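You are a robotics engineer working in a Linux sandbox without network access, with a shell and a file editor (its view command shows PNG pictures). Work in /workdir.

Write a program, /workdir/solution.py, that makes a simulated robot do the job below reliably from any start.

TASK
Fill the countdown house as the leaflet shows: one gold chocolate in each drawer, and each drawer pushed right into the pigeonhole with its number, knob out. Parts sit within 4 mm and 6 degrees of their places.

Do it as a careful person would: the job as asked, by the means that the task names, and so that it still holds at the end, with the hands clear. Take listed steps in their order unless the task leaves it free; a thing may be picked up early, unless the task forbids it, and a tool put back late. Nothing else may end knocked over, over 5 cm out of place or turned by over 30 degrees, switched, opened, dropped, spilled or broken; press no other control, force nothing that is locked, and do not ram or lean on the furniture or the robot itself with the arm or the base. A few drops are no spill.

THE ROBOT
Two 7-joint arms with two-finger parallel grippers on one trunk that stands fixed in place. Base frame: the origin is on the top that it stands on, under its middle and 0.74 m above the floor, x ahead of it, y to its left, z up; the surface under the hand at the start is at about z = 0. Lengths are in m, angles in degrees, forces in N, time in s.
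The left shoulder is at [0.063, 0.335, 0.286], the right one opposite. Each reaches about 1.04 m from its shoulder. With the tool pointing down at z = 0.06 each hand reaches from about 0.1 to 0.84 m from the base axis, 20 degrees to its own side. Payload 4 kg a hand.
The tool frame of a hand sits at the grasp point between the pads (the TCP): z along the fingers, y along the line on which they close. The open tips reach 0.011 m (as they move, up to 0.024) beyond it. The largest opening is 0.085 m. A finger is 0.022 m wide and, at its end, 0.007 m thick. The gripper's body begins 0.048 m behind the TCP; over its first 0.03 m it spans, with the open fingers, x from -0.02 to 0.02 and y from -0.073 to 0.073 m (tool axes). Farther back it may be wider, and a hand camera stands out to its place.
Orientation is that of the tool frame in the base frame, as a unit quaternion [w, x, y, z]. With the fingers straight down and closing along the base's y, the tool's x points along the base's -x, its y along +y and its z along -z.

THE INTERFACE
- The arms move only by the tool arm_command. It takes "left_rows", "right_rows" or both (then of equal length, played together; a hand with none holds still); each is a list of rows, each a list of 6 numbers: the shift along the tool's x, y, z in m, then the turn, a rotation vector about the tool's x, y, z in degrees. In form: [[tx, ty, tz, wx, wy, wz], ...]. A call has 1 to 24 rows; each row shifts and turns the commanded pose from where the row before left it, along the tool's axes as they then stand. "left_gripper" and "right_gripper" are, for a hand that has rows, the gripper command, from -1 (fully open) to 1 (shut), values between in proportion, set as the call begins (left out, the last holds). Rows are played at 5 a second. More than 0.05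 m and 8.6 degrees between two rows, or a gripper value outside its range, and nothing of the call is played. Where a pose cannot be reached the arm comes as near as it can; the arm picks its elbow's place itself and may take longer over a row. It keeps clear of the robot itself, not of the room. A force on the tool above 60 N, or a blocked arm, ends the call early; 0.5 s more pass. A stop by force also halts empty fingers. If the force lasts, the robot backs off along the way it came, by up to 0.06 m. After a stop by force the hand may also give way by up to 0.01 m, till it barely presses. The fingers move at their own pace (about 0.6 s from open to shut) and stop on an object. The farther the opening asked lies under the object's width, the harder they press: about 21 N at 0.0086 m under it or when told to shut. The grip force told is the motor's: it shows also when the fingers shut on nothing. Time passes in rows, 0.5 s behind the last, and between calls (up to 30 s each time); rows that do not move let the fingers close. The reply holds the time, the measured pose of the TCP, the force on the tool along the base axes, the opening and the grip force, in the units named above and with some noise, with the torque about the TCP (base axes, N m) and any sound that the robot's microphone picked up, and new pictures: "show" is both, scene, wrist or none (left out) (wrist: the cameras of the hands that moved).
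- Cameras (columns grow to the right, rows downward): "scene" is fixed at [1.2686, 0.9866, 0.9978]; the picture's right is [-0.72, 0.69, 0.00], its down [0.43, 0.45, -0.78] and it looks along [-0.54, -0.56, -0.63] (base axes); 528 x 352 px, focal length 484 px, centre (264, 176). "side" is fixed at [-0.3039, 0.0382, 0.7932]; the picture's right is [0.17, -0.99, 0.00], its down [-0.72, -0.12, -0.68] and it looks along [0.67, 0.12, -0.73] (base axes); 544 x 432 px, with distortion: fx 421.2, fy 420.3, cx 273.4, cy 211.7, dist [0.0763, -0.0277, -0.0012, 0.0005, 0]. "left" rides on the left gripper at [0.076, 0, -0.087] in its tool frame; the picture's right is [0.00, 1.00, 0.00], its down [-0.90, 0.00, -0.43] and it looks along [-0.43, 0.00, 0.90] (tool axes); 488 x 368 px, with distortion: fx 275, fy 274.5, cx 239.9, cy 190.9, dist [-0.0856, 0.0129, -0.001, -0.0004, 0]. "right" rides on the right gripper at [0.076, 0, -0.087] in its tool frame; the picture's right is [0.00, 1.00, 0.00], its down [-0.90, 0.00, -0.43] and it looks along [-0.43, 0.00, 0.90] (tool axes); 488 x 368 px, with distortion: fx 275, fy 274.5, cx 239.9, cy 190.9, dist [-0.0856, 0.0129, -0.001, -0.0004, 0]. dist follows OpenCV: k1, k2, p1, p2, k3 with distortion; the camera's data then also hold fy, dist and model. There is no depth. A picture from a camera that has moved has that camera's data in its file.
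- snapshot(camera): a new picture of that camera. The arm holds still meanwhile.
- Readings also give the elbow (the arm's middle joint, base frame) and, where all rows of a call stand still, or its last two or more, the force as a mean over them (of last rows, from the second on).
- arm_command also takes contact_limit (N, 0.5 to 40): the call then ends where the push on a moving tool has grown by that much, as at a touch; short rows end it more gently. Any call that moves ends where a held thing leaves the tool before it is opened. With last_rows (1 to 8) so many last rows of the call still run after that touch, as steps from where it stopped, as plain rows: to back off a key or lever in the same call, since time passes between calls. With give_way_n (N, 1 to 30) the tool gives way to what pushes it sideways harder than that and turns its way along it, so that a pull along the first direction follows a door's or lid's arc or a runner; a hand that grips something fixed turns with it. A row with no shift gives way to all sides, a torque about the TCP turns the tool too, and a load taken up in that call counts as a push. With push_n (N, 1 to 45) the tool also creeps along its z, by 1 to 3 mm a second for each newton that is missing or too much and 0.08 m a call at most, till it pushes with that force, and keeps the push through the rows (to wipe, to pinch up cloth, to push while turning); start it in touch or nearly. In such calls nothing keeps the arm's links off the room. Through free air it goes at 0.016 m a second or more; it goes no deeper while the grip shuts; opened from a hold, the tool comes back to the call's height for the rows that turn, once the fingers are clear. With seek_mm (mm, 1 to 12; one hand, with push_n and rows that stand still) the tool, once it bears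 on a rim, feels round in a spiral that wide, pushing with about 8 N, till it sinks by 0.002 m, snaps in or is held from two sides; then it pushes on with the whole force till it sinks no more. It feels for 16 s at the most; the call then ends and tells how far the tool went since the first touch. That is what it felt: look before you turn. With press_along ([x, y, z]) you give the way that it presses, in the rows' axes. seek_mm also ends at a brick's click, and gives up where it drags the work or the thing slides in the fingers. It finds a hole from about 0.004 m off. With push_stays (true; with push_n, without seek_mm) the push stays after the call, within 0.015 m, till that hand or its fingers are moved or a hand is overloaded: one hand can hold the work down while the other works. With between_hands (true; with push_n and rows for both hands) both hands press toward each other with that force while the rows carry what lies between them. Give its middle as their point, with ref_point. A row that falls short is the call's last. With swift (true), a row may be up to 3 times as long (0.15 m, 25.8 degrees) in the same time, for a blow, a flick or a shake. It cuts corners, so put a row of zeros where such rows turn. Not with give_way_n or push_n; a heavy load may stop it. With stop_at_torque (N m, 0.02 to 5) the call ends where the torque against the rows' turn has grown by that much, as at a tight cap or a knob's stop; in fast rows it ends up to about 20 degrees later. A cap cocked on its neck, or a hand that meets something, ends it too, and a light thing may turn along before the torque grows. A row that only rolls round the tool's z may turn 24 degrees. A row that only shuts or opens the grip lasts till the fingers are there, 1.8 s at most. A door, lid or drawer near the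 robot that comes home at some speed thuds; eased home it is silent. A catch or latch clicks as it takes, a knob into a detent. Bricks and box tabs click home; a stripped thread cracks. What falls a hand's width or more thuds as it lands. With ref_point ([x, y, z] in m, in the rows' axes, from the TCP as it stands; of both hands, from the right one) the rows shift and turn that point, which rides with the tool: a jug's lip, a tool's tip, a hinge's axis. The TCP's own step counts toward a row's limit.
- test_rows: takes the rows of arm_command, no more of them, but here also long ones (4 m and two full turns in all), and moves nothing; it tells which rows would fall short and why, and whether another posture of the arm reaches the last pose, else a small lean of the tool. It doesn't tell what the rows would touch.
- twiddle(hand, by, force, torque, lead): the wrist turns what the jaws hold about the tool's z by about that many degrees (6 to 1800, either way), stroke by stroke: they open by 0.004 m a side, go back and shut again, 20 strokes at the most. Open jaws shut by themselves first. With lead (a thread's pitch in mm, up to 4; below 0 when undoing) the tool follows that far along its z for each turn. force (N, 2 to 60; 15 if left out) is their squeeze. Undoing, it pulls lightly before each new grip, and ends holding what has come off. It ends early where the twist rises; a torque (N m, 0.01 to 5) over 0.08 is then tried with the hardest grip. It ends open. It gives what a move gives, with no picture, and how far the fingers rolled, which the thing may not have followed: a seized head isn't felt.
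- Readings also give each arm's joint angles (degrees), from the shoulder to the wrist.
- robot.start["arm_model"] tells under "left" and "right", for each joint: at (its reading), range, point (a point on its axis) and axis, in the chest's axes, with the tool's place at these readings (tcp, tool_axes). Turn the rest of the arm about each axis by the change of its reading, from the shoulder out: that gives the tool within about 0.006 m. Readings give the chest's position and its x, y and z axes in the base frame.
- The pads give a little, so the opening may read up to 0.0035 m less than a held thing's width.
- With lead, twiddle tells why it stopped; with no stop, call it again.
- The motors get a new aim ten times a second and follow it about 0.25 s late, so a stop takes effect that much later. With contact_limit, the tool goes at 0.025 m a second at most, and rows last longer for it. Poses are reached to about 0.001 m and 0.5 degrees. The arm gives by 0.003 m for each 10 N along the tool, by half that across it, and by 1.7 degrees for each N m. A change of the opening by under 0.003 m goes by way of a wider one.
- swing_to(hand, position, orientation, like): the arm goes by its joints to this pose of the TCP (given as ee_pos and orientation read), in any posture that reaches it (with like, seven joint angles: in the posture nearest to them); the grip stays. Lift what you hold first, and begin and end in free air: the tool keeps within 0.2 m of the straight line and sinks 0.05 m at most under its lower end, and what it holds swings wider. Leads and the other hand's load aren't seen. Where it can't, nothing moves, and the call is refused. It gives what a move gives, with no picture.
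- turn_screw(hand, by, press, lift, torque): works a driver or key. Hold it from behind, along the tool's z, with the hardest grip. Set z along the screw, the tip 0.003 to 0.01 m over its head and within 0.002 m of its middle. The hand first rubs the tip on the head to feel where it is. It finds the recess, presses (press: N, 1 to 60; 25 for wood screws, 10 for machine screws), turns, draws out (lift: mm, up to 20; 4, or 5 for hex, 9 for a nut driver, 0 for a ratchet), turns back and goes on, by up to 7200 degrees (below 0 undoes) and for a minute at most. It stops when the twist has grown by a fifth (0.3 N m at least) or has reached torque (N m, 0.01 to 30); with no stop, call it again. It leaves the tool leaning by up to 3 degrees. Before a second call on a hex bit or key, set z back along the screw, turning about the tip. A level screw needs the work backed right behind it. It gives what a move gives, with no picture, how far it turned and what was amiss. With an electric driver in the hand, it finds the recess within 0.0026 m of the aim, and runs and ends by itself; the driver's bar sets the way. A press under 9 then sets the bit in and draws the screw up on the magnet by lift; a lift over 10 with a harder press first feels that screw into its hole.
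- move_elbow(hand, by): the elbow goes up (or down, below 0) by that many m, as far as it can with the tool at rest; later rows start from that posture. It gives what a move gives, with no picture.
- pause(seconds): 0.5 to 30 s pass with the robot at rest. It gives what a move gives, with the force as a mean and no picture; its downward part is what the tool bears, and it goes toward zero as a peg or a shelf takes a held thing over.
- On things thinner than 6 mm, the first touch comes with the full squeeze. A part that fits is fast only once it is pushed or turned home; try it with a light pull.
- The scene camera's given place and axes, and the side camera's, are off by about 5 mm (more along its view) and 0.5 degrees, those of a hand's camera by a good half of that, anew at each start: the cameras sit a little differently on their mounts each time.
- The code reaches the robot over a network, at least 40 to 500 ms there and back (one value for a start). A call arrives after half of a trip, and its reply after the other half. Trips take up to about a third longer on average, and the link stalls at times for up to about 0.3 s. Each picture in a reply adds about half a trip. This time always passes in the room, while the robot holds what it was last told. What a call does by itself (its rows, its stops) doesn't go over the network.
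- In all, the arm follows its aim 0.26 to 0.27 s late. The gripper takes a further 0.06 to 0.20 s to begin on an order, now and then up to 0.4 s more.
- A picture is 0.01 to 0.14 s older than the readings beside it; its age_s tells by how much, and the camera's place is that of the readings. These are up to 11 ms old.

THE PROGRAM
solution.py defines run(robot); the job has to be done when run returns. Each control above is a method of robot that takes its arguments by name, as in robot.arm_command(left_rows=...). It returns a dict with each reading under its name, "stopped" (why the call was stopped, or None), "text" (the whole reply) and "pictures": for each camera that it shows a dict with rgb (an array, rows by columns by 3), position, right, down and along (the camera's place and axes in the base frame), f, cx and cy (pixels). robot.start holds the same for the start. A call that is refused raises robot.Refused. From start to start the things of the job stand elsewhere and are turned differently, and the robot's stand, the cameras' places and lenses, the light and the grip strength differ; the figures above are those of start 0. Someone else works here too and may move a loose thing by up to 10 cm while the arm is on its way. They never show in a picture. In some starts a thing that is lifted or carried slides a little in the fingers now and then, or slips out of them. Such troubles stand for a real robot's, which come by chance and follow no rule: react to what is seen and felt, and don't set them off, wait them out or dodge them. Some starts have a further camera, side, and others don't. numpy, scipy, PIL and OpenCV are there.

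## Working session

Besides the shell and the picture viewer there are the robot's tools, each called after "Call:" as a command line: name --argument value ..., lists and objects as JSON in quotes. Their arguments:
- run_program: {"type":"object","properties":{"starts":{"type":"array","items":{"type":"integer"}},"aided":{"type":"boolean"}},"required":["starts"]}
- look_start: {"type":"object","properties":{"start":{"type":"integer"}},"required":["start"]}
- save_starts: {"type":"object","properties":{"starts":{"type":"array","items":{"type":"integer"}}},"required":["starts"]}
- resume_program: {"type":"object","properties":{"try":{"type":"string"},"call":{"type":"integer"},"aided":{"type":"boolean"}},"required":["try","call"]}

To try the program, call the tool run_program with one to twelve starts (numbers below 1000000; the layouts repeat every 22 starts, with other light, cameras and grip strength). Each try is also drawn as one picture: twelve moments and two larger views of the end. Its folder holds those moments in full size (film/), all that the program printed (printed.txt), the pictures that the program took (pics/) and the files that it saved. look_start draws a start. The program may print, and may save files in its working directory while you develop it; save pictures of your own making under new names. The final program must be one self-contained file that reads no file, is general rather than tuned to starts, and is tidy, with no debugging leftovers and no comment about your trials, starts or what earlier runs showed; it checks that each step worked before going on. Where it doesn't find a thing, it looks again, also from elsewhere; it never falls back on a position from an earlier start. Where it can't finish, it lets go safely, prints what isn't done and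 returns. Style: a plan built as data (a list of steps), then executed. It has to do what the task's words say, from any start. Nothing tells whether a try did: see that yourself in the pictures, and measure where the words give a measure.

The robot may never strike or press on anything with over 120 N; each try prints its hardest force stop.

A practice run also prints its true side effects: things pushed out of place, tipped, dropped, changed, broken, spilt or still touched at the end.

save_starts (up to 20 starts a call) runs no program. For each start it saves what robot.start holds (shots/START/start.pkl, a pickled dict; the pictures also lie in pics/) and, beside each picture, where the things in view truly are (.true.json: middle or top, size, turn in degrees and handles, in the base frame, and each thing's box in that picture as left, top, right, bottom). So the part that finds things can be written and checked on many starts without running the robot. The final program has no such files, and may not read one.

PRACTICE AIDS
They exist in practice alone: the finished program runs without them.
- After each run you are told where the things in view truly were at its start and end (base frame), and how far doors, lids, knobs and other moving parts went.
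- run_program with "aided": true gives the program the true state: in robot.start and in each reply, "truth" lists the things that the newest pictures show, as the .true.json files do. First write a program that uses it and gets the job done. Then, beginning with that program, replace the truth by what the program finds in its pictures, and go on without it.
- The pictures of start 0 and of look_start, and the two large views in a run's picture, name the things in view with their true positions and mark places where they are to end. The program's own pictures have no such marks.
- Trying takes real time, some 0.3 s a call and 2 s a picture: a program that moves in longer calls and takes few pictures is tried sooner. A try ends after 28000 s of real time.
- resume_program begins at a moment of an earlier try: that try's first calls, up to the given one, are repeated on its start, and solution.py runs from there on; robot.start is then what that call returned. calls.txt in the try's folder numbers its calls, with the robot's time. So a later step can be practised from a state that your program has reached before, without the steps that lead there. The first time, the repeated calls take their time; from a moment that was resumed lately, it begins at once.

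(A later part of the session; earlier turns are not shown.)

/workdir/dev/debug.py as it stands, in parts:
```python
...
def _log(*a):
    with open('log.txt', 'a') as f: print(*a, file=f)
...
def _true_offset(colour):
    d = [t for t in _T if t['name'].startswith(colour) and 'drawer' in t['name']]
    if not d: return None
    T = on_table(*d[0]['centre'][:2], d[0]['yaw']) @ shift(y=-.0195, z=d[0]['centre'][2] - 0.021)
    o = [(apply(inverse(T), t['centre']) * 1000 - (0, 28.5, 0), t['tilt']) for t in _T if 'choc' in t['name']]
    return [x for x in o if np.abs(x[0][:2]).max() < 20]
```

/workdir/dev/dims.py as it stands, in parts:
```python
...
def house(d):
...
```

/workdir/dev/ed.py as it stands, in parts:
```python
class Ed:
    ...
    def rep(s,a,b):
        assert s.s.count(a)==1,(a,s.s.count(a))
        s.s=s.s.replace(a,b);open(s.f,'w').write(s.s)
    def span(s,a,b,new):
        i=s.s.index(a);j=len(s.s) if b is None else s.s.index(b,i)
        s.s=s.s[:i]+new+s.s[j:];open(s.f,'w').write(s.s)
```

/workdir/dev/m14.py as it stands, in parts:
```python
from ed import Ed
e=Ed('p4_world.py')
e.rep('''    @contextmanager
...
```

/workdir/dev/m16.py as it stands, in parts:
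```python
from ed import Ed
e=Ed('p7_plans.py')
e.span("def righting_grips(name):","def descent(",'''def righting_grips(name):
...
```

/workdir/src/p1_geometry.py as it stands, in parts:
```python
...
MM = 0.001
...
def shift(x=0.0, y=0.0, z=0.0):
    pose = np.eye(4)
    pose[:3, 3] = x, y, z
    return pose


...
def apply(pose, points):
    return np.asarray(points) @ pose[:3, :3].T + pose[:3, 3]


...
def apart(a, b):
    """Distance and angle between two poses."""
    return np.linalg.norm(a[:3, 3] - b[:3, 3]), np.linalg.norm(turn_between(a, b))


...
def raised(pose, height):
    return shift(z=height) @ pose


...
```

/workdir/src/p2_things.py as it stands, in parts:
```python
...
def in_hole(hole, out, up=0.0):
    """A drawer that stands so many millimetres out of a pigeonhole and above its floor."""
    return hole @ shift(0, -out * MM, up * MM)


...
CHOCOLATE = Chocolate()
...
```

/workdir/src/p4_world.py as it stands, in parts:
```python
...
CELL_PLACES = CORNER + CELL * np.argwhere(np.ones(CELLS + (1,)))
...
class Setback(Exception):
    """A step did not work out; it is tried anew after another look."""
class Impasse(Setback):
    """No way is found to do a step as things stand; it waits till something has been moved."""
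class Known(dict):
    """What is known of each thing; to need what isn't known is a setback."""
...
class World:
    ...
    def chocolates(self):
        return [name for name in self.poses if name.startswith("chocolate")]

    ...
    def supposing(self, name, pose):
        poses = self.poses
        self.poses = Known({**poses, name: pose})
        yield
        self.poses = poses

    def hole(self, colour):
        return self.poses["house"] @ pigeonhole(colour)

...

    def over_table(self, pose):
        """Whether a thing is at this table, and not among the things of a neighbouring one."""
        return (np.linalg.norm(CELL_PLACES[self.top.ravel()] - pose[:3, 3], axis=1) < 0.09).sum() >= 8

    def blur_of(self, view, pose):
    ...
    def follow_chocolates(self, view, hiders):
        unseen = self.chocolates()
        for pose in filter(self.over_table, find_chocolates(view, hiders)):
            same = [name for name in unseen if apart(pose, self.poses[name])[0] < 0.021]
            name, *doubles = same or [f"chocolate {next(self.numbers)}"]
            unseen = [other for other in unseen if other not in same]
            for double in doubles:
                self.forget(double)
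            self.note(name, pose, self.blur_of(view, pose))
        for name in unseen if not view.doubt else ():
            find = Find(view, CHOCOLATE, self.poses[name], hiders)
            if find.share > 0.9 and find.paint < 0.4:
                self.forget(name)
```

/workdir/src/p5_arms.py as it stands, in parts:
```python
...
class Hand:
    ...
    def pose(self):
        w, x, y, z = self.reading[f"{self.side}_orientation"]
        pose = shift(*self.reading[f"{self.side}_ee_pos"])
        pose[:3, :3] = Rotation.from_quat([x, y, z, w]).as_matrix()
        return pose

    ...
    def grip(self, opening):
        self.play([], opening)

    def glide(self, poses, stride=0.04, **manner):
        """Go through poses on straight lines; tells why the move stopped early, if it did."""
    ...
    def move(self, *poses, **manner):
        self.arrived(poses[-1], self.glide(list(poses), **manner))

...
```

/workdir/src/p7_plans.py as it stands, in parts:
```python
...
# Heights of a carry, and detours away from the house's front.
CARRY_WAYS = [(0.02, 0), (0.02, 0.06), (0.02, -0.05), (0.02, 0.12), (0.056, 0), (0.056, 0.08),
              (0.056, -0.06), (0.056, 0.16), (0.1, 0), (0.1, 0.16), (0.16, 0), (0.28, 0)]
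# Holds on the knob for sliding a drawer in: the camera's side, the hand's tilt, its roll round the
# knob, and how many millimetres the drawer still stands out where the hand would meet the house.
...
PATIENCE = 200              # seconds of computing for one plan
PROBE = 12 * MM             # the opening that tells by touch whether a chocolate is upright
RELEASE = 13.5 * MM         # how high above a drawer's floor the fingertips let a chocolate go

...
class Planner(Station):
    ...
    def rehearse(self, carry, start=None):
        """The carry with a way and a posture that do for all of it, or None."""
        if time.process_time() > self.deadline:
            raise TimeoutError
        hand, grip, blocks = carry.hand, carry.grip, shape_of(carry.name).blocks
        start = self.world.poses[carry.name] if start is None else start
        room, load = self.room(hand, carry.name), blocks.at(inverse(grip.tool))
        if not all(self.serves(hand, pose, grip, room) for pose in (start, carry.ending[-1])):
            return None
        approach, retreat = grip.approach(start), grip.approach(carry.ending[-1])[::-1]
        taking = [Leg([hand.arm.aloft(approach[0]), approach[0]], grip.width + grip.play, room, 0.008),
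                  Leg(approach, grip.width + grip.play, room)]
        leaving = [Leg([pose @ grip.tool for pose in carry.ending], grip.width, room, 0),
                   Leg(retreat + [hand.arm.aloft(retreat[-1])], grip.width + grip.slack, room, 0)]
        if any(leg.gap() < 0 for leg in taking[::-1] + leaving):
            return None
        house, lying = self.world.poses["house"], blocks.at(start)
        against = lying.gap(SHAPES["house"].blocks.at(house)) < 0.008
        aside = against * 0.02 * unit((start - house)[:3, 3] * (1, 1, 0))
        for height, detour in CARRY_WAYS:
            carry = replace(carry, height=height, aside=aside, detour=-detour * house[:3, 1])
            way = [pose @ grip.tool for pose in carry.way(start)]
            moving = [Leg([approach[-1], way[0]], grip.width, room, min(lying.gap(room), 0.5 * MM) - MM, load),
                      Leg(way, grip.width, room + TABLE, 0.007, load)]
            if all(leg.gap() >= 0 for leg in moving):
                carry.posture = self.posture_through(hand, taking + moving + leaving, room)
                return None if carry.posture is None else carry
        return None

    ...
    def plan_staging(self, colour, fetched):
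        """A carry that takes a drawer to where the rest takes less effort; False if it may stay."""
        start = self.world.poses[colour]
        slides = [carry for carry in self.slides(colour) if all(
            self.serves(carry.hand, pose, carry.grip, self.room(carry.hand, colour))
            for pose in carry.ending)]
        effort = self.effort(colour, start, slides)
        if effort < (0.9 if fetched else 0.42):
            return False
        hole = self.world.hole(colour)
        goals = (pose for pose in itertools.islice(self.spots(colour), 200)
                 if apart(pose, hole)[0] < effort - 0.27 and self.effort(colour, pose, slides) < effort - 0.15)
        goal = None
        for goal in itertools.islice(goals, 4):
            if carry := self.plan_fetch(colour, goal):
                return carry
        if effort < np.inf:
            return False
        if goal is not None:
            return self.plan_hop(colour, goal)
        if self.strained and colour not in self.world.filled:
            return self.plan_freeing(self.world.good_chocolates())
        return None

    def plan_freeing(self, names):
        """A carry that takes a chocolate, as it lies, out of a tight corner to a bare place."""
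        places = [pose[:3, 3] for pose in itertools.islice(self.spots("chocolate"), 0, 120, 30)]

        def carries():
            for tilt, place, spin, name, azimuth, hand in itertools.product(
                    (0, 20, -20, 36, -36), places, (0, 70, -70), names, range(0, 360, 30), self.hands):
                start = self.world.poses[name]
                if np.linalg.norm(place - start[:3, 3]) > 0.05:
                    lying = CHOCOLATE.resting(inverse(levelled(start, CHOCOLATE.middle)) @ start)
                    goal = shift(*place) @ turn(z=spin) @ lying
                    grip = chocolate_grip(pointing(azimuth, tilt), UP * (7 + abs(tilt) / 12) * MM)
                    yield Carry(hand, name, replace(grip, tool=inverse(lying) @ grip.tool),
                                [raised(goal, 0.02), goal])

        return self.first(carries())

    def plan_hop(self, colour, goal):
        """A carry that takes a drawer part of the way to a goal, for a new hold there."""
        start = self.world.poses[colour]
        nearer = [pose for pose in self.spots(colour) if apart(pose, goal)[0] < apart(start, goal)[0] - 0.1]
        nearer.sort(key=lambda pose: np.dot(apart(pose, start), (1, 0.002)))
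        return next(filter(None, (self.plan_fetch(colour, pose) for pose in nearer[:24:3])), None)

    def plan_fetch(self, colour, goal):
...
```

```bash
cd /workdir; cat src/p8_job.py
```

```text
# ---------------------------------------------------------------- the steps

SEARCH_PLACES = [(0.35, 0.0), (0.6, -0.25), (0.6, 0.2), (0.2, 0.2), (0.35, -0.4), (0.4, 0.4)]
FLUSH = 2                   # millimetres that a drawer may stand out
ROUGHLY = 5                 # millimetres by which a picture may misjudge that


class Handling(Planner):
    """Finding things, taking them up and letting them go."""

    attempt = None          # the carry that the present step has begun
    carries = 0             # how often a thing has been taken up

    def look_round(self):
        for camera in self.robot.start["pictures"]:
            if camera not in HANDS:
                self.world.observe(View(self.robot.snapshot(camera=camera)["pictures"][camera]),
                                   self.robot_blocks())

    def sweep(self, *first):
        """Pictures of the table from one place after another."""
        for aside, place in itertools.product((0, 60), list(first) + SEARCH_PLACES):
            if view := self.look_at(np.r_[place[:2], 0], aside=aside):
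                yield view

    def seek(self, what, found):
        if not found() and not any(found() for _ in self.sweep()):
            raise Setback(f"{what} can't be found")

    def locate(self, name):
        poses, blur = self.world.poses, self.world.blur
        if name in poses and blur[name] > 3 * MM:
            self.look_at(poses[name][:3, 3])
        self.seek(name, lambda: name in poses)

    def examine(self, colour):
        """Find a drawer that may have fallen, and see from several sides how it lies."""
        world = self.world
        world.forget(colour)
        for view in self.sweep(*[world.lost[colour]] if colour in world.lost else ()):
            for place in world.glimpses(view, colour)[:2]:
                views = self.look_about(place)
                level = [world.poses[colour]] if colour in world.poses else []
                hiders = world.solids(colour) + self.robot_blocks(*self.hands)
                pose = find_fallen(views, colour, place, hiders, level)
                _log('examined', colour, len(views), len(level), pose is not None and (tilt_of(pose[:3, 2]), apply(pose, (0, .0195, .0205)) * 1000), [(t['centre'], t['tilt']) for t in _T if t['name'].startswith(colour)])
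                if pose is not None:
                    world.poses[colour], world.blur[colour] = pose, 1.2 * MM
                if colour in world.poses:
                    return world.fallen.discard(colour)
        raise Setback(f"the {colour} drawer can't be found")

    def sight_house(self, view):
        """The house as a close picture shows it."""
        world, shape = self.world, SHAPES["house"]
        known, hiders = world.poses.get("house"), view.hiders + world.solids("house")
        if known is not None:
            front = known @ shift(0, HOUSE_FRONT * MM, HOLE_FLOORS[0] * MM)
            guesses = [known] + [best_move(view, shape, known, step * MM, 4, hiders, plane)[1]
                                 for step in (1, 2) for plane in (front, front @ turn(x=90))]
            find = max((Find(view, shape, refine([view], shape, known, hiders, SNUG, front, guess), hiders)
                        for guess in guesses), key=lambda find: find.merit)
            _log('house', _six(known, find.pose), find.support, find.share, find.paint)
            if find.support > 0.55:
                level = levelled(find.pose, np.array([0, HOUSE_FRONT, HOLE_FLOORS[0]]) * MM)
                if find.support > 0.8 and apart(known, level)[0] > 2.5 * MM:
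                    world.poses["house"] = level
                return find.pose
            world.blur["house"] = np.inf
        raise Setback("the house is no longer where it was")

    def sight_closely(self, hand, name):
        """Look at a thing that the hand is about to grip; how far it is from where it was thought."""
        world, last = self.world, self.world.poses[name]
        world.blur[name] = max(world.blur[name], MM)
        view = self.look(hand)
        if name in world.poses and not Find(view, shape_of(name), world.poses[name],
                                            view.hiders + world.solids(name)).holds(0.45, 0.3):
            world.blur[name] = np.inf
            if name not in COLOURS:
                world.forget(name)
            raise Setback(f"{name} isn't seen where it was")
        distance, angle = apart(last, world.poses[name])
        if distance > 0.02 or angle > (10 if name in COLOURS else 25):
            raise Setback(f"{name} is no longer where it was")
        return distance

    def pace(self, name):
        """The stride to carry a thing at: short where a chocolate could slide about in it."""
        return 0.012 if name in self.world.filled else 0.025

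    def take(self, carry):
        """Go to a thing, look, grip it and carry it to the pose for the look at its goal."""
        hand, name, grip, world = carry.hand, carry.name, carry.grip, self.world
        self.attempt, opening = carry, grip.width + grip.play
        checked = name in world.filled, world.centred(name)
        self.swing(hand, hand.arm.aloft(grip.approach(world.poses[name])[0]), carry.posture)
        for _ in range(3):
            hand.move(grip.approach(world.poses[name])[0], opening=opening)
            if self.sight_closely(hand, name) < 0.004:
                break
        if checked != (name in world.filled, world.centred(name)):
            raise Setback(f"the {name} drawer's contents aren't as they were")
        carry.start = world.poses[name]
        _, near, grasp = grip.approach(carry.start)
        if Leg([hand.pose, near, grasp], opening, self.room(hand, name), 0.5 * MM).gap() < 0:
            raise Setback(f"the fingers have no room at {name}")
        hand.move(near, grasp, touch=4)
        hand.grip(grip.width - grip.squeeze)
        if not hand.holds(grip):
            hand.grip(opening)
            raise Setback(f"the grip on {name} failed")
        world.forget(name)
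        hand.carry, hand.trail, self.carries = carry, [], self.carries + 1
        hand.move(*[pose @ grip.tool for pose in carry.way(carry.start)], stride=self.pace(name))

    def reach_out(self, hand, grip, way, posture):
        """Bring an empty hand to the first pose of a way, and look."""
        if posture is not None:
            self.swing(hand, hand.arm.aloft(way[0]), posture)
        hand.move(way[0], opening=max(grip.width, MM))
        return self.look(hand)

    def look_past(self, carry, tool):
        """Look with a thing in the hand, and make sure that it still is there."""
        hand = carry.hand
        load = shape_of(carry.name).blocks.at(hand.pose @ inverse(tool)).grown(0.007)
        view = self.look(hand, carry.name, load)
        if not hand.holds(carry.grip):
            raise Setback(f"{carry.name} has left the fingers")
        return view

    def held(self, carry, tool):
        """Look at the thing in the hand; the tool's pose in its frame, and the view."""
        hand, shape = carry.hand, shape_of(carry.name)
        view = self.look_past(carry, tool)
        expected = hand.pose @ inverse(tool)
        if Sighting(view, shape, expected, 1.5).share < 0.25:
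            return tool, view
        find = find_held(view, shape, expected, hand.pose)
        _log('held', _six(expected, find.pose), find.support, find.share, find.paint)
        distance, angle = apart(find.pose @ carry.grip.tool, hand.pose)
        if find.support < 0.6 or distance > 9 * MM or angle > 12:
            raise Setback(f"{carry.name} has slid in the fingers")
        return inverse(find.pose) @ hand.pose, view

    def need_room(self, carry, tool, poses, load=NOTHING):
        """Make sure that the hand, holding the thing as it now does, gets through these poses."""
        way = [pose @ tool for pose in poses]
        if Leg(way, carry.grip.width, self.room(carry.hand), -1.5 * MM, load).gap() < 0:
            raise Setback(f"there is no room to set {carry.name} down")

    def leave(self, hand):
        """Let go, draw back and look."""
        grip, hand.carry = hand.carry.grip, None
        hand.grip(grip.width + max(grip.slack, 0.008))
        hand.move(*grip.approach(hand.pose @ inverse(grip.tool))[1::-1], stride=0.02)
        return self.look(hand)

    def leave_inside(self, hand, grip, lead):
        """Let go within a drawer: open up to its walls, narrow the fingers to get out, and look."""
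        hand.carry = None
        for _ in range(4):
            hand.grip(grip.width + 0.004)
            hand.move(raised(hand.pose, 0.002))
            hand.grip(grip.width)
            if hand.squeeze < 0.5:
                break
        hand.move(raised(hand.pose, 0.045), lead, stride=0.015)
        self.look(hand)

    def set_down(self, carry):
        """Take a thing to another place on the table."""
        hand, tool, goal = carry.hand, carry.grip.tool, carry.ending[-1]
        self.take(carry)
        self.look_past(carry, tool)
        self.need_room(carry, tool, carry.ending, shape_of(carry.name).blocks.at(inverse(tool)).grown(0.005))
        hand.move(*[pose @ tool for pose in carry.ending[:-1] + [raised(goal, 0.01)]], stride=0.012)
        hand.glide([raised(goal, -0.002) @ tool], 0.002, touch=2)
        if carry.name in COLOURS and upright(goal):
            self.world.note(carry.name, levelled(goal), 2 * MM)
        self.leave(hand)

    def put_back(self, hand):
        """Take a held thing back along the way that it came."""
        carry, (grasp, *way) = hand.carry, hand.trail
        hand.glide([pose for pose in way[::-1] if apart(pose, grasp)[0] > 0.015], self.pace(carry.name))
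        hand.glide([grasp], 0.004, touch=2)
        if hand.holds(carry.grip):
            self.world.note(carry.name, carry.start, 2 * MM)
            self.leave(hand)

    def troubles(self, name):
        return sum(count for kind, count in self.failures.items() if kind[0] == name)

    def recover(self):
        """Put back what a hand still holds, draw the hands clear and see how things stand."""
        world = self.world
        world.staged.clear()
        if self.attempt:
            name = self.attempt.name
            self.failures[self.attempt.kind] += 1
            if self.troubles(name) % 2 == 0 or not upright(world.poses.get(name, np.eye(4))):
                world.fallen.add(name)
        for hand in self.hands:
            if hand.carry and hand.holds(hand.carry.grip):
                self.put_back(hand)
            lost, hand.carry = hand.carry, None
            if lost:
                world.note_fall(lost.name, hand.pose[:3, 3])
            self.rise(hand)
            if lost:
                self.look_at(world.lost[lost.name], 0.33)
            elif hand is self.busy:
                self.look(hand)


class Job(Handling):
    """Each step is a method that acts and checks, or raises Setback, and one that tells if it's done."""

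    def __init__(self, robot):
        super().__init__(robot)
        self.fetched, self.surveyed, self.inspected = set(), False, False
        self.lost_motion = MM       # by how much a chocolate falls behind the fingers that draw it

    def survey(self):
        world = self.world
        for hand in self.hands:
            self.park(hand)
        self.look_round()
        self.seek("the house or the leaflet", lambda: {"house", "leaflet"} <= set(world.poses))
        self.choose_parks()
        for hand in self.hands[::-1]:
            if hand.mount is None:
                self.calibrate(hand)
        self.locate("house")
        for name in COLOURS:
            if name not in world.housed:
                with suppress(Setback):
                    self.locate(name)
        self.surveyed = True

    def is_surveyed(self):
        return self.surveyed and "house" in self.world.poses and self.world.blur["house"] < np.inf

    def stand_up(self, name):
        world = self.world
        carry = self.planned(lambda: self.plan_righting(name), f"no hand can set {name} upright")
        _log('righting', name, tilt_of(world.poses[name][:3, 2]), tilt_of(carry.ending[-1][:3, 2]), carry.grip.width, carry.height)
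        self.set_down(carry)
        world.note_fall(name, apply(carry.ending[-1], shape_of(name).middle))
        self.look_at(world.lost[name], 0.24)

    def find_drawer(self, colour):
        if colour in self.world.fallen or colour not in self.world.poses:
            self.examine(colour)
        if not upright(self.world.poses[colour]):
            self.stand_up(colour)

    def has_drawer(self, colour):
        world = self.world
        return colour in world.housed or (
            colour in world.poses and upright(world.poses[colour]) and colour not in world.fallen)

    def find_chocolate(self, colour):
        world = self.world
        if not world.chocolates():
            self.look_at(world.poses[colour][:3, 3], 0.28)
            self.seek("a chocolate", lambda: colour in world.filled or world.chocolates())
        if not self.has_chocolate(colour):
            self.stand_up(min(world.chocolates(), key=self.troubles))

    def has_chocolate(self, colour):
        return colour in self.world.filled or bool(self.world.good_chocolates())

    def bring(self, colour):
        """See that a drawer stands with room to work at it, and if need be nearer the house."""
        carry = self.planned(lambda: self.plan_staging(colour, colour in self.fetched),
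                             f"the {colour} drawer can't be fetched")
        if carry:
            self.set_down(carry)
            self.fetched.add(carry.name)
        else:
            self.world.staged[colour] = self.world.poses[colour]

    def is_handy(self, colour):
        world = self.world
        return colour in world.housed or (colour in world.poses and colour in world.staged and np.less(
            apart(world.poses[colour], world.staged[colour]), (0.01, 8)).all())

    def fill(self, colour):
        world, drawer = self.world, self.world.poses[colour]
        carry = self.planned(lambda: self.plan_fill(colour, drawer),
                             f"no chocolate can be brought to the {colour} drawer")
        hand, grip = carry.hand, carry.grip
        self.take(carry)
        tool, _ = self.held(carry, grip.tool)
        tool = raised(tool, (grip.tool - tool)[2, 3])
        if not self.is_handy(colour) or colour in world.filled:
            raise Setback(f"the {colour} drawer isn't as it was")
        lead, above, low = [world.poses[colour] @ inverse(drawer) @ pose for pose in carry.ending]
        self.need_room(carry, tool, [above, low])
        hand.move(above @ tool)
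        hand.move(raised(above, -0.005) @ tool)
        hand.glide([low @ tool], 0.004, touch=2)
        _log('release', _six(world.poses[colour] @ CHOCOLATE_PLACE, hand.pose @ inverse(tool)))
        if hand.holds(grip) and apart(hand.pose, low @ tool)[0] > 0.01:
            raise Setback(f"the fingers met the rim of the {colour} drawer")
        world.mishap |= not hand.holds(grip)
        self.leave_inside(hand, grip, lead @ tool)
        _log('filled', colour in world.filled and world.off_centre(colour) * 1000)
        if colour not in world.filled:
            raise Setback(f"no chocolate is seen in the {colour} drawer")

    def is_filled(self, colour):
        return colour in self.world.filled

    def centre(self, colour):
        """Press lightly on the chocolate's dome and draw it to the middle of its drawer."""
        world, offset = self.world, self.world.off_centre(colour)
        hand, grip, way, posture = self.planned(lambda: self.plan_centring(colour),
                                                f"no hand can reach into the {colour} drawer")
        self.reach_out(hand, grip, way, posture)
        if (not self.is_handy(colour) or not self.is_filled(colour) or self.is_centred(colour)
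                or np.linalg.norm(world.off_centre(colour) - offset) > 2 * MM):
            return
        place, offset = world.poses[colour] @ CHOCOLATE_PLACE, world.off_centre(colour)
        dome = place @ grip.tool
        hand.move(raised(dome, 0.042))
        hand.move(raised(dome, 0.025))
        hand.glide([raised(dome, -MM)], 0.002, touch=2)
        high = (hand.pose - dome)[2, 3]
        _log('pinch', high * 1000, grip.width * 1000, offset * 1000, _true_offset(colour))
        if world.suspect(colour) and grip.width > 0.8 * PROBE:
            world.tipped[colour] = high > 2.8 * MM
        drawn = np.linalg.norm(offset) > CENTRED / 2 and high < 10 * MM
        if drawn:
            hand.glide([hand.pose], press=3)
            drag = -offset - unit(offset) * self.lost_motion
            hand.glide([shift(*place[:3, :3] @ drag) @ hand.pose], 0.002, press=3)
        world.filled[colour].doubt = np.inf
        hand.move(raised(hand.pose, 0.045), way[0], stride=0.015)
        self.look(hand)
        if drawn and not world.suspect(colour):
            self.lost_motion = np.clip(self.lost_motion + world.off_centre(colour) @ unit(offset), 0, 4 * MM)
        _log('centred', self.lost_motion * 1000, colour in world.filled and world.off_centre(colour) * 1000, _true_offset(colour))

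    def take_out(self, colour):
        """Pinch a tipped chocolate out of its drawer, from the middle, and lay it on the table."""
        world, known = self.world, self.world.poses[colour]
        if np.linalg.norm(world.off_centre(colour)) > 5 * MM:
            return self.centre(colour)
        hand, grip, way, posture = self.planned(lambda: self.plan_emptying(colour),
                                                f"no hand can empty the {colour} drawer")
        self.reach_out(hand, grip, way, posture)
        if not self.is_handy(colour):
            return
        lead, above, low = [world.poses[colour] @ inverse(known) @ pose for pose in way[:3]]
        hand.move(above, opening=0.019)
        hand.move(raised(low, 0.03))
        hand.glide([raised(low, 0.012)], 0.003, touch=2)
        hand.grip(0.0247)
        hand.glide([low], 0.002, touch=3)
        hand.grip(grip.width - grip.squeeze)
        _log('pinched', (hand.pose - low)[2, 3] * 1000, hand.opening * 1000, hand.squeeze)
        world.forget_contents(colour)
        hand.glide([above], 0.008)
        if not hand.holds(grip):
            hand.move(lead)
            self.look(hand)
            raise Setback(f"the chocolate has stayed in the {colour} drawer")
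        over, down = way[-2:]
        hand.carry, hand.trail = Carry(hand, "chocolate", grip, [], start=down @ inverse(grip.tool)), [down, over]
        hand.move(over, raised(down, 0.01), stride=0.02)
        hand.glide([raised(down, -0.004)], 0.002, touch=2)
        self.leave(hand)

    def is_untipped(self, colour):
        return not self.world.tipped.get(colour)

    def is_centred(self, colour):
        return self.world.centred(colour)

    def check_contents(self, colour, view, drawer):
        """Make sure that the chocolate has kept its place in a drawer that is being carried."""
        world, contents = self.world, Contents(view, drawer)
        _log('contents', contents.full, contents.share, (contents.pose - CHOCOLATE_PLACE)[:2, 3] * 1000)
        if contents.empty:
            world.forget_contents(colour)
            raise Setback(f"the {colour} drawer is empty")
        if contents.full and world.centred(colour) and apart(contents.pose, CHOCOLATE_PLACE)[0] > SHIFTED:
            world.filled[colour] = contents
            raise Setback(f"the chocolate has slid in the {colour} drawer")

    def line_up(self, carry, tool, view):
        """Bring a held drawer squarely before its pigeonhole; that hole's pose, and the hold."""
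        for _ in range(3):
            self.check_contents(carry.name, view, carry.hand.pose @ inverse(tool))
            hole = self.sight_house(view) @ pigeonhole(carry.name)
            _log('lined', _six(hole, carry.hand.pose @ inverse(tool)))
            self.need_room(carry, tool, carry.ending)
            distance, angle = apart(carry.hand.pose, in_hole(hole, 64, 3.5) @ tool)
            if distance < 1.2 * MM and angle < 0.6:
                break
            carry.hand.move(in_hole(hole, 64, 3.5) @ tool)
            tool, view = self.held(carry, tool)
        return hole, tool

    def slide_in(self, colour):
        world = self.world
        carry = self.planned(lambda: self.first(self.slides(colour)),
                             f"the {colour} drawer can't be taken to its pigeonhole")
        hand = carry.hand
        last = protrusion(world.hole(colour), carry.ending[-1])
        self.take(carry)
        tool, view = self.held(carry, carry.grip.tool)
        for aside in (0, MM, -MM):
            hole, tool = self.line_up(carry, tool, view)
            for out, up, stride in ((50, 3.5, 3), (30, 2.5, 5), (last + 6, 1.5, 5),
                                    (last if last > 1 else -6, 1.5, 2)):
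                if stopped := hand.glide([in_hole(hole, out, up) @ shift(aside) @ tool], stride * MM, touch=3):
                    break
            out = protrusion(hole, hand.pose @ inverse(tool))
            _log('depth', _six(hole, hand.pose @ inverse(tool)))
            if out < 29 or not hand.holds(carry.grip):
                break
            hand.move(in_hole(hole, 64, 3.5) @ tool, stride=0.01)
            tool, view = self.held(carry, tool)
        else:
            raise Setback(f"the {colour} drawer catches in its pigeonhole")
        slipped = not hand.holds(carry.grip)
        world.housed[colour] = out if stopped and not slipped else max(out, FLUSH + 1)
        if not self.gauge(colour, self.leave(hand)) and slipped:
            world.note_fall(colour, hole[:3, 3])
            raise Setback(f"the {colour} drawer has left the fingers")

    def is_housed(self, colour):
        return colour in self.world.housed

    def gauge(self, colour, view):
        """Whether a picture shows a drawer in the house; it overrules a depth that was felt wrongly."""
        out = find_protrusion(view, colour, self.sight_house(view), view.hiders)
        _log('gauge', colour, out)
        if out is not None and abs(out - max(self.world.housed[colour], 0)) > ROUGHLY:
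            self.world.housed[colour] = out
        return out is not None

    def push_home(self, colour):
        hand, grip, way, posture = self.planned(lambda: self.plan_push(colour),
                                                f"no hand can push the {colour} drawer home")
        known = self.world.hole(colour)
        hole = self.sight_house(self.reach_out(hand, grip, way, posture)) @ pigeonhole(colour)
        hand.move(hole @ inverse(known) @ way[1])
        stopped = (hand.glide([in_hole(hole, 5) @ grip.tool], 0.004, touch=4)
                   or hand.glide([in_hole(hole, -8) @ grip.tool], 0.002, touch=3))
        _log('pushed', _six(hole, hand.pose @ inverse(grip.tool)))
        out = protrusion(hole, hand.pose @ inverse(grip.tool))
        if stopped and out > -ROUGHLY:      # deeper than that, the fingers have missed the knob
            self.world.housed[colour] = max(out, 0)
        hand.move(*way[1::-1])
        if not self.gauge(colour, self.look(hand)) and out <= -ROUGHLY:
            self.world.note_fall(colour, hole[:3, 3])
        if not self.is_flush(colour):
            raise Setback(f"the {colour} drawer still stands out")

    def is_flush(self, colour):
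        return self.world.housed.get(colour, np.inf) <= FLUSH

    def inspect(self):
        """Look at the house from the front, in case a drawer has been drawn out again."""
        house = self.world.poses["house"]
        target = apply(house, np.array([0, HOUSE_FRONT, HOLE_FLOORS[0]]) * MM)
        for hand in self.busy_first():
            if view := self.visit(hand, (looking(target, yaw_of(house) + 90 + angle, tilt, 0.3)
                                         for tilt in (50, 35, 65) for angle in (0, 25, -25, 50, -50))):
                for colour in self.world.housed:
                    self.gauge(colour, view)
                self.inspected = True
                return
        raise Setback("no hand can look at the front of the house")

    def is_inspected(self):
        return self.inspected
```

```bash
cd /workdir/dev; cat debug.py; echo ------; cat e11.py; echo ------; cat e12.py; echo ------; cat mk.sh clean.sh ed.py core.py rp.py; ls -t t*.py | head -5
```

```text
# ---- development logging
import pickle as _pk, time as _tm
np.set_printoptions(suppress=True, linewidth=200, precision=1)
_N = [0]
def _six(a, b):
    return np.r_[(inverse(a) @ b)[:3, 3] * 1000, turn_between(a, b)]
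def _log(*a):
    with open('log.txt', 'a') as f: print(*a, file=f)
def _plain(w):
    d = {k: dict(v) if isinstance(v, dict) else v for k, v in w.__dict__.items() if k != 'numbers'}
    d['filled'] = {k: dict(v.__dict__) for k, v in d['filled'].items()}
    return d
_oldview = Hand.view
def _view(self):
    r = self.robot.snapshot(camera=self.side); self.reading.update(r); p = r["pictures"][self.side]
    d = dict(p); d.update(cam=self.side, mount=self.mount, opening=self.opening, tool=self.pose, truth=r.get('truth'),
                          world=_plain(_W[0]) if _W else None,
                          last={k: v for k, v in self.reading.items() if k not in ('pictures', 'arm_model', 'text')})
    _pk.dump(d, open(f'p{_N[0]:03d}.pkl', 'wb')); _log('  view', _N[0], self.side); _N[0] += 1
    _T[:] = r.get('truth') or []
    return View(p, np.eye(4) if self.mount is None else self.mount, self.opening)
Hand.view = _view
_W = []; _T = []; _C = [0]
_oldinit = World.__init__
def _init(self):
    _oldinit(self); _W[:] = [self]
World.__init__ = _init
_oldcall = Hand.call
def _call(self, control, **a):
    try:
        return _oldcall(self, control, **a)
    finally:
        r = self.reading
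        _log(f"    {r['time_s']:.1f}s cpu {_tm.process_time():.0f}", self.side, 'swing' if 'like' in a else len(a[self.side + '_rows']), self.pose[:3, 3] * 1000, self.posture.round(),
             (self.posture - a['like']).round() if 'like' in a else '', 'open %.1f %.0fN' % (self.opening * 1000, r[self.side + '_grip_force']), r[self.side + '_force'], (r['stopped'] or '')[:90], [l for l in r.get('text', '').split('\n') if 'sound' in l or 'heard' in l] or '')
Hand.call = _call
_oldglide = Hand.glide
def _glide(self, poses, *a, **k):
    r = _oldglide(self, poses, *a, **k)
    with open('log.txt', 'a') as f: print('          err', _six(poses[-1], self.pose), k.get('touch', ''), file=f)
    return r
Hand.glide = _glide
def _true_offset(colour):
    d = [t for t in _T if t['name'].startswith(colour) and 'drawer' in t['name']]
    if not d: return None
    T = on_table(*d[0]['centre'][:2], d[0]['yaw']) @ shift(y=-.0195, z=d[0]['centre'][2] - 0.021)
    o = [(apply(inverse(T), t['centre']) * 1000 - (0, 28.5, 0), t['tilt']) for t in _T if 'choc' in t['name']]
    return [x for x in o if np.abs(x[0][:2]).max() < 20]
------

# ---- forced drops
_rng = []; _drops = [0]; _P = 0.25
_g2 = Hand.glide
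def _dropping(self, poses, stride=0.04, **k):
    if not _rng: _rng.append(np.random.default_rng(int(abs(self.robot.start['left_ee_pos'][0]) * 1e4) + int(self.robot.start['pictures']['scene']['rgb'].sum() % 1000)))
    if self.carry and not self.trail and _drops[0] < 6 and _rng[0].random() < _P:
        steps = between([self.pose] + poses, 0.025); n = _rng[0].integers(1, len(steps))
        grip = self.carry.grip
        _g2(self, steps[:n], stride)
        _log('DROP', self.carry.name, self.pose[:3, 3] * 1000); _drops[0] += 1
        _g2(self, steps[n:n + 2], stride, opening=min(0.085, grip.width + 0.027))
        self.grip(max(0, grip.width - grip.squeeze))
        return 'forced drop'
    return _g2(self, poses, stride, **k)
Hand.glide = _dropping
------

# ---- tipped chocolates: let some fall into the drawer from a tilted hand
_tips = [0]
_m2 = Hand.move
def _tipping(self, *poses, **k):
    import inspect
    f = inspect.stack()[1]
    if f.function == 'fill' and self.carry and _tips[0] < 3 and '-0.005' in f.code_context[0]:
        _tips[0] += 1; grip = self.carry.grip
        p = self.pose @ shift(z=0.022) @ turn(y=(58, -30, 62)[_tips[0] - 1]) @ shift(z=-0.022)
        _m2(self, raised(p, (0.006, 0.05, 0.015)[_tips[0] - 1]))
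        self.grip(0.045); _log('DROP', 'chocolate', self.pose[:3, 3] * 1000)
        self.grip(0.019)
        raise Setback('forced drop')
    return _m2(self, *poses, **k)
Hand.move = _tipping
------
#!/bin/bash
cd /workdir; cat src/p*.py "$@" > solution.py; python -c "import ast;ast.parse(open('solution.py').read())"
#!/bin/bash
cd /workdir; cat src/p*.py | grep -v '^ *_log(' > solution.py; python -c "import ast;ast.parse(open('solution.py').read())"; grep -n '_six\b\|_log' solution.py; wc -l solution.py
class Ed:
    def __init__(s,f): s.f='/workdir/src/'+f;s.s=open(s.f).read()
    def rep(s,a,b):
        assert s.s.count(a)==1,(a,s.s.count(a))
        s.s=s.s.replace(a,b);open(s.f,'w').write(s.s)
    def span(s,a,b,new):
        i=s.s.index(a);j=len(s.s) if b is None else s.s.index(b,i)
        s.s=s.s[:i]+new+s.s[j:];open(s.f,'w').write(s.s)
import glob as _g,pickle,time,sys
sys.path.insert(0,'/workdir/dev')
for _f in sorted(_g.glob('/workdir/src/p*.py')): exec(compile(open(_f).read(),_f,'exec'))
from mont import mont
from tr import truth
np.set_printoptions(suppress=True,linewidth=170,precision=2)
_log=lambda *a:None;_six=lambda a,b:np.r_[(inverse(a)@b)[:3,3]*1000,turn_between(a,b)]
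def L(run,k): return pickle.load(open(f'/workdir/runs/{run}/p{k:03d}.pkl','rb'))
def tpose(t):
    T=on_table(*t['centre'][:2],t['yaw'])
    return T@shift(y=-.0195) if 'drawer' in t['name'] else T
def draw(v,items,s=2):
    im=cv2.resize(v.image.astype(np.uint8)[...,::-1]*(0.6+0.4*v.clear[...,None]),None,fx=s,fy=s,interpolation=cv2.INTER_CUBIC).clip(0,255).astype(np.uint8)
    for sh,T in items:
        P,W=sh.edges(apply(inverse(T),v.eye))
        for u in v.project(apply(T,P)): cv2.circle(im,tuple(((u+.5)*s-.5).round().astype(int)),1,(255,0,255),-1)
        for nm,P in sh.paints(apply(inverse(T),v.eye))[1:]:
            for u in v.project(apply(T,P)): cv2.circle(im,tuple(((u+.5)*s-.5).round().astype(int)),1,(255,255,0),-1)
    return im
def V(p,mount=None):
    m=mount if mount is not None else p.get('mount')
    return View(p,np.eye(4) if m is None else m,p['opening'])
def wdraw(v,poses,s=1.5,k=None):
    im=draw(v,[(shape_of(n),T) for n,T in poses.items()],s)
    if k is not None: cv2.putText(im,str(k),(8,24),0,0.8,(0,255,255),2)
    return im
exec(open('/workdir/dev/core.py').read())
class R: pass
def replay(run,k):
    """A Job in the state that it had just before view k."""
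    s=int(run.split('start')[1]);p=L(run,k);r=R()
    import os
    r.start=pickle.load(open(f'/workdir/shots/{s if os.path.exists(f"/workdir/shots/{s}") else s%22}/start.pkl','rb'))
    j=Job(r);j.hands[0].reading.update(p['last'])
    for n,v in p['world'].items():
        if isinstance(v,dict): getattr(j.world,n).update(v)
        else: setattr(j.world,n,v)
    for c,d in list(j.world.filled.items()):
        o=R();o.__dict__.update(d);j.world.filled[c]=o
    j.choose_parks()
    j.busy=j.hands[p['cam']=='right'];j.surveyed=True
    return j
t41.py
t40.py
t39.py
t38.py
t37.py
```

```bash
cd /workdir/dev; grep -l tipped.pkl *.py; cat t8.py; cat fin.py; cat t38.py
```

```text
exec(open('/workdir/dev/core.py').read())
class R: pass
def setup(s):
    r=R();r.start=pickle.load(open(f'../shots/{s}/start.pkl','rb'));j=Job(r);w=j.world;T=truth(s)
    v=View(r.start['pictures']['scene']);w.observe(v);off=shift(*np.mean([(tpose(T[c+' little drawer'])-w.poses[c])[:3,3] for c in COLOURS if c in w.poses],0));w.poses['leaflet']=off@w.poses['leaflet']
    ch=[off@w.poses.pop(n) for n in w.chocolates()]
    if len(ch)<8:
        C=np.array([t['centre'] for t in T['choc']]);ch=[shift(*c[:2],.004) for c in list(C)+[C[6]+C[3]-C[2]]]
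    for n,t in T.items():
        if n!='choc': w.note(n.split()[0].replace('countdown','house'),tpose(t),0)
    for i,P in enumerate(ch): w.note(f'chocolate {i}',P,0)
    P=CELL_PLACES;C=np.array([c[:3,3] for c in ch])
    v.pose=off@v.pose
    hid=(w.solids()+j.robot_blocks()).grown(.008).hide(P,v.eye);tab=v.read(cv2.morphologyEx(v.paint('table'),cv2.MORPH_CLOSE,np.ones((5,5))),v.project(P))>0
    ty=min((90,135,180),key=lambda a:abs(wrap(a-yaw_of(w.poses['leaflet']))));n=turn(z=ty)[:3,1]
    D=np.array([w.poses[c][:3,3] for c in COLOURS])
    w.bare.flat[:]=(np.linalg.norm(P[:,None]-C,axis=2).min(1)>.045)&np.where(hid,P@n>(D@n).min()-.04,tab)
    j.choose_parks()
    return j
if __name__=='__main__':
  for s in map(int,sys.argv[1:]):
    j=setup(s);w=j.world;out=f'{s}:'
    for c in COLOURS:
      t=time.process_time();out+=' | '
      try:
        for _ in range(5):
            k=j.planned(lambda:j.plan_staging(c,_>0),'NOFETCH')
            if not k: break
            j.busy=k.hand;w.poses[k.name]=k.ending[-1];out+='F%s%.0f/%.0f/%.0f%s '%(k.hand.side[0],k.grip.width*1000,k.grip.cost,k.height*100,'!'*j.strained)
        k=j.planned(lambda:j.plan_fill(c,w.poses[c]),'NOFILL');j.busy=k.hand;w.forget(k.name);out+='C%s%.0f/%.0f%s '%(k.hand.side[0],np.degrees(np.arccos(-k.grip.tool[2,2])),k.height*100,'!'*j.strained)
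        w.filled[c]=R();w.filled[c].pose=CHOCOLATE_PLACE
        if j.strained or not j.first(j.slides(c)):
          for _ in range(4):
            k=j.planned(lambda:j.plan_staging(c,True),'NOFETCH2')
            if not k: break
            j.busy=k.hand;w.poses[c]=k.ending[-1];out+='G%s%.0f/%.0f/%.0f%s '%(k.hand.side[0],k.grip.width*1000,k.grip.cost,k.height*100,'!'*j.strained)
        k=j.planned(lambda:j.first(j.slides(c)),'NOSLIDE');j.busy=k.hand;w.forget(c);w.housed[c]=max(3,-(inverse(w.hole(c))@k.ending[-1])[1,3]*1000);out+='S%s%.0f/%.0f%s '%(k.hand.side[0],np.degrees(np.arccos(-k.grip.tool[2,2])),k.height*100,'!'*j.strained)
        h,g,_,_=j.planned(lambda:j.plan_push(c),'NOPUSH');out+='P%s%.0f%s '%(h.side[0],np.degrees(np.arccos(-g.tool[2,2])),'!'*j.strained);w.housed[c]=0
      except Setback as e: out+=str(e);w.forget(c)
      out+='%.0fs'%(time.process_time()-t)
    print(out,flush=True)
"""usage: fin.py run...  : steps, setbacks and the time of each try"""
import sys,re,glob
for pat in sys.argv[1:]:
    for d in sorted(glob.glob(f'/workdir/runs/{pat}*')):
        ls=open(d+'/log.txt').read().split('\n'); t=0; out=[]; v=0
        for i,l in enumerate(ls):
            m=re.match(r'\s+([\d.]+)s cpu',l)
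            if m: t=float(m.group(1))
            m=re.match(r'\s+view (\d+)',l)
            if m: v=int(m.group(1))
            if l.startswith('STEP'):
                c=[c for c in 'red orange yellow green teal blue purple pink'.split() if ' '+c+' ' in l]
                k=[k for w,k in (('upright chocolate','CHOC'),('no tipped','OUT'),('have it upright','FIND'),('at hand','b'),('put a','F'),('middle','C'),('slide','S'),('push','P'),('calibrate','SURVEY'),('over','INSPECT')) if w in l][0]
                c=c[0] if c else ''
                if not out or c!=last: out.append(f'\n  {c}@{t:.0f}s/v{v}:')
                last=c; out.append(k)
            if l.startswith('SETBACK') and 'forced' not in l: out.append(f'[L{i+1} v{v} {l[8:70]}]')
            if l.startswith('DROP'): out.append('DROP(%s %s)'%(l.split()[1][:4],l.split()[-1][:-3]))
            if l.startswith('righting'): w=l.split();out.append('R(%.0f>%.0f)'%(float(w[-4]),float(w[-3])))
            if l.startswith('pinch '): w=l.split();out.append('p(%.1f/%.0f %s)'%(float(w[1]),float(w[2]),re.findall(r', (\d+)\)',l)))
            if l.startswith('examined'): out.append('E(L%d %s %s true %s)'%(i+1,l.split()[2],(re.findall(r'float64\(([\d.e-]+)\)',l) or ['None'])[0][:4],re.findall(r', (\d+)\)\]',l)))
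        print(d[14:],' '.join(out))
"""righting planner on synthetic poses"""
src=open('t8.py').read().split("if __name__")[0];exec(src)
rests={'side':turn(y=90),'side2':turn(y=-90),'back':turn(x=-90),'down':turn(x=184),'knob':turn(x=131),'lean':turn(y=14)}
for s in map(int,sys.argv[1:]):
    rng=np.random.default_rng(s);j=setup(s);w=j.world;H=w.poses['house']
    for c in COLOURS[:3]: w.forget(c);w.housed[c]=0
    c=COLOURS[3];home=w.poses[c];ch=w.chocolates()[0]
    for nm,rest in list(rests.items())+[('c90',turn(x=90)),('c126',turn(x=126))]:
        name=ch if nm[0]=='c' else c;sh=shape_of(name);old=w.poses[name]
        for where in ('house','home'):
            for _ in range(300):
                P=apply(H,(rng.uniform(-.1,.1),-.095+rng.uniform(-.015,.02),0)) if where=='house' else old[:3,3]+rng.normal(0,.03,3)
                T=shift(*P[:2])@turn(z=yaw_of(H)+rng.normal(0,15) if where=='house' else rng.uniform(0,360))@rest@shift(*-sh.middle);T=sh.resting(T)
                if sh.blocks.at(T).gap(w.solids(name))>0.001: break
            w.poses[name]=T;t=time.process_time();out=f'{s} {nm} {where} gap {sh.blocks.at(T).gap(w.solids(name))*1000:.0f}: '
            try:
                k=j.planned(lambda:j.plan_righting(name),'NO');G=k.ending[-1]
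                out+='%s w%.0f lean %.0f->%.0f left %.0f h%.0f d%.0f %s'%(k.hand.side,k.grip.width*1000,tilt_of(-(T@k.grip.tool)[:3,2]),tilt_of(-(G@k.grip.tool)[:3,2]),tilt_of(G[:3,2]),k.height*100,apart(T,G)[0]*100,'!'*j.strained)
            except Setback as e: out+='NO'
            print(out,'%.0fs'%(time.process_time()-t),flush=True)
        w.poses[name]=old
```

```bash
cd /workdir/dev; cp -r ../src src_026; cat > m17.py <<'EOF'
from ed import Ed
w=Ed('p4_world.py')
w.rep('''        self.poses = Known({**poses, name: pose})
        yield
        self.poses = poses
''','''        self.poses = Known({**poses, name: pose})
        try:
            yield
        finally:
            self.poses = poses
''')
w.rep('''    def over_table(self, pose):
        """Whether a thing is at this table, and not among the things of a neighbouring one."""
        return (np.linalg.norm(CELL_PLACES[self.top.ravel()] - pose[:3, 3], axis=1) < 0.09).sum() >= 8
''','''    def over_table(self, pose):
        """Whether a pose is at this table, and not beyond it or at a neighbouring one."""
        return (np.linalg.norm(CELL_PLACES[self.top.ravel(), :2] - pose[:2, 3], axis=1) < 0.088).sum() >= 8
''')
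w.rep('''            same = [name for name in unseen if apart(pose, self.poses[name])[0] < 0.021]
''','''            same = [name for name in unseen
                    if np.linalg.norm(apply(pose - self.poses[name], CHOCOLATE.middle)) < 0.02]
''')
p=Ed('p7_plans.py')
p.rep('''CARRY_WAYS = [(0.02, 0), (0.02, 0.06), (0.02, -0.05), (0.02, 0.12), (0.056, 0), (0.056, 0.08),
              (0.056, -0.06), (0.056, 0.16), (0.1, 0), (0.1, 0.16), (0.16, 0), (0.28, 0)]
''','''CARRY_WAYS = [(0.02, 0), (0.02, 0.06), (0.02, -0.05), (0.02, 0.12), (0.036, 0), (0.036, 0.07),
              (0.056, 0), (0.056, 0.08), (0.056, -0.06), (0.056, 0.16), (0.1, 0), (0.1, 0.16),
              (0.16, 0), (0.28, 0)]
''')
p.rep('''            way = [pose @ grip.tool for pose in carry.way(start)]
            moving =''','''            beyond = shift(*-0.12 * house[:3, 1]) @ carry.way(start)[1]
            if detour > 0 and not self.strained and not self.world.over_table(beyond):
                continue
            way = [pose @ grip.tool for pose in carry.way(start)]
            moving =''')
p.span('''        goal = None
        for goal in itertools.islice(goals, 4):''','''    def plan_freeing''','''        goal = None
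        if effort < np.inf:
            self.deadline = min(self.deadline, time.process_time() + PATIENCE / 5)
        with suppress(TimeoutError):
            for goal in itertools.islice(goals, 4):
                if carry := self.plan_fetch(colour, goal):
                    return carry
        if effort < np.inf:
            return False
        if goal is not None:
            return self.plan_hop(colour, goal)
        return self.plan_freeing(self.hindrances(colour)) if self.strained else None

    def hindrances(self, colour):
        """The chocolates that may be what keeps a drawer from being filled or slid in."""
        world = self.world
        places = world.poses[colour], in_hole(world.hole(colour), 60)
        return [name for name in world.chocolates() if colour not in world.filled
                or any(apart(world.poses[name], place)[0] < 0.13 for place in places)]

''')
p.rep('''RELEASE = 13.5''','''PROUD = 2.1 * MM            # how much higher the fingers then stop on a tipped one
RELEASE = 13.5''')
j=Ed('p8_job.py')
j.rep('''            raise Setback(f"{what} can't be found")''','''            raise Impasse(f"{what} can't be found")''')
j.rep('''        raise Setback(f"the {colour} drawer can't be found")''','''        raise Impasse(f"the {colour} drawer can't be found")''')
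j.rep('''            world.tipped[colour] = high > 2.8 * MM
''','''            world.tipped[colour] = world.tipped.get(colour) or high > PROUD
''')
j.span('''        hand.move(above, opening=0.019)
''','''        _log('pinched\'''','''        hand.move(above, opening=0.019)
        hand.move(raised(above, -0.005))
        hand.glide([raised(low, 0.012)], 0.003, touch=2)
        for _ in range(4):
            hand.grip(0.028)        # against the walls, which sets the drawer square
            hand.grip(grip.width + MM)
            hand.glide([raised(hand.pose, (low - hand.pose)[2, 3])], 0.002, touch=3)
            _log('sunk', (hand.pose - low)[2, 3] * 1000, _true_offset(colour))
            if (hand.pose - low)[2, 3] < 2 * MM:
                break
            hand.move(raised(hand.pose, MM))
            hand.grip(0.016)        # nudges the chocolate toward the middle
        hand.grip(grip.width - grip.squeeze)
''')
EOF
PYTHONPATH=. python m17.py; grep -n "tipped.pkl" *.py; python - <<'EOF'
import pickle
d=pickle.load(open('/workdir/dev/tipped.pkl','rb'));print(type(d),len(d));print(d if len(str(d))<3000 else str(d)[:3000])
EOF
```

```text
<class 'list'> 102
[('022_15', 52, 22, -73.0, (0.349, 0.078, 0.018), 1469), ('022_18', 87, 92, -130.0, (0.348, 0.049, 0.016), 1492), ('022_18', 94, 92, -130.0, (0.348, 0.049, 0.016), 1162), ('022_18', 125, 92, -130.0, (0.348, 0.049, 0.016), 1506), ('022_18', 155, 92, -130.0, (0.348, 0.049, 0.016), 1597), ('022_18', 159, 92, -130.0, (0.348, 0.049, 0.016), 1118), ('022_18', 166, 92, -130.0, (0.348, 0.049, 0.016), 1816), ('022_18', 167, 92, -130.0, (0.348, 0.049, 0.016), 1515), ('026_106', 22, 92, 87.0, (0.347, -0.154, 0.012), 1385), ('026_106', 32, 92, 87.0, (0.347, -0.154, 0.012), 1419), ('026_106', 35, 92, 87.0, (0.347, -0.154, 0.012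), 1432), ('026_106', 44, 92, 87.0, (0.347, -0.154, 0.012), 1228), ('026_106', 45, 92, 87.0, (0.347, -0.154, 0.012), 1141), ('026_106', 55, 92, 87.0, (0.347, -0.154, 0.012), 1478), ('026_106', 79, 92, 87.0, (0.347, -0.154, 0.012), 1146), ('026_106', 80, 92, 87.0, (0.347, -0.154, 0.012), 1147), ('026_106', 90, 92, 87.0, (0.347, -0.154, 0.012), 1194), ('026_106', 107, 92, 87.0, (0.347, -0.154, 0.012), 1193), ('026_106', 124, 92, 87.0, (0.347, -0.154, 0.012), 1190), ('026_106', 141, 92, 87.0, (0.347, -0.154, 0.012), 1206), ('026_106', 158, 92, 87.0, (0.347, -0.154, 0.012), 1200), ('026_106', 175, 92, 87.0, (0.347, -0.154, 0.012), 1184), ('026_106', 192, 92, 87.0, (0.347, -0.154, 0.012), 1188), ('026_106', 241, 92, 87.0, (0.347, -0.154, 0.012), 1203), ('026_106', 258, 92, 87.0, (0.347, -0.154, 0.012), 1211), ('026_106', 292, 92, 87.0, (0.347, -0.154, 0.012), 1204), ('026_106', 309, 92, 87.0, (0.347, -0.154, 0.012), 1208), ('026_106', 352, 92, 87.0, (0.347, -0.154, 0.012), 1407), ('026_106', 353, 92, 87.0, (0.347, -0.154, 0.012), 1869), ('026_106', 356, 92, 87.0, (0.347, -0.154, 0.012), 1591), ('026_106', 357, 92, 87.0, (0.347, -0.154, 0.012), 1593), ('026_106', 358, 92, 87.0, (0.347, -0.154, 0.012), 1610), ('026_106', 359, 92, 87.0, (0.347, -0.154, 0.012), 1626), ('026_106', 360, 92, 87.0, (0.347, -0.154, 0.012), 1652), ('026_106', 361, 92, 87.0, (0.347, -0.154, 0.012), 1232), ('026_106', 364, 92, 87.0, (0.347, -0.154, 0.012), 1085), ('026_106', 365, 92, 87.0, (0.347, -0.154, 0.012), 1187), ('026_106', 366, 92, 87.0, (0.347, -0.154, 0.012), 1179), ('026_106', 367, 92, 87.0, (0.347, -0.154, 0.012), 1216), ('026_106', 368, 92, 87.0, (0.347, -0.154, 0.012), 1188), ('026_106', 374, 92, 87.0, (0.347, -0.154, 0.012), 1146), ('026_106', 375, 92, 87.0, (0.347, -0.154, 0.012), 1148),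 ('026_106', 386, 92, 87.0, (0.347, -0.154, 0.012), 1426), ('026_106', 387, 92, 87.0, (0.347, -0.154, 0.012), 1425), ('026_106', 389, 92, 87.0, (0.347, -0.154, 0.012), 1436), ('026_106', 390, 92, 87.0, (0.347, -0.154, 0.012), 1422), ('026_106', 391, 92, 87.0, (0.347, -0.154, 0.012), 1442), ('026_106', 392, 92, 87.0, (0.347, -0.154, 0.012), 1454), ('026_106', 393, 92, 87.0, (0.347, -0.154, 0.012), 1418), ('026_106', 394, 92, 87.0, (0.347, -0.154, 0.012), 1423), ('026_106', 397, 92, 87.0, (0.347, -0.154, 0.012), 1433), ('026_106', 398, 92, 87.0, (0.347, -0.154, 0.012), 142
```

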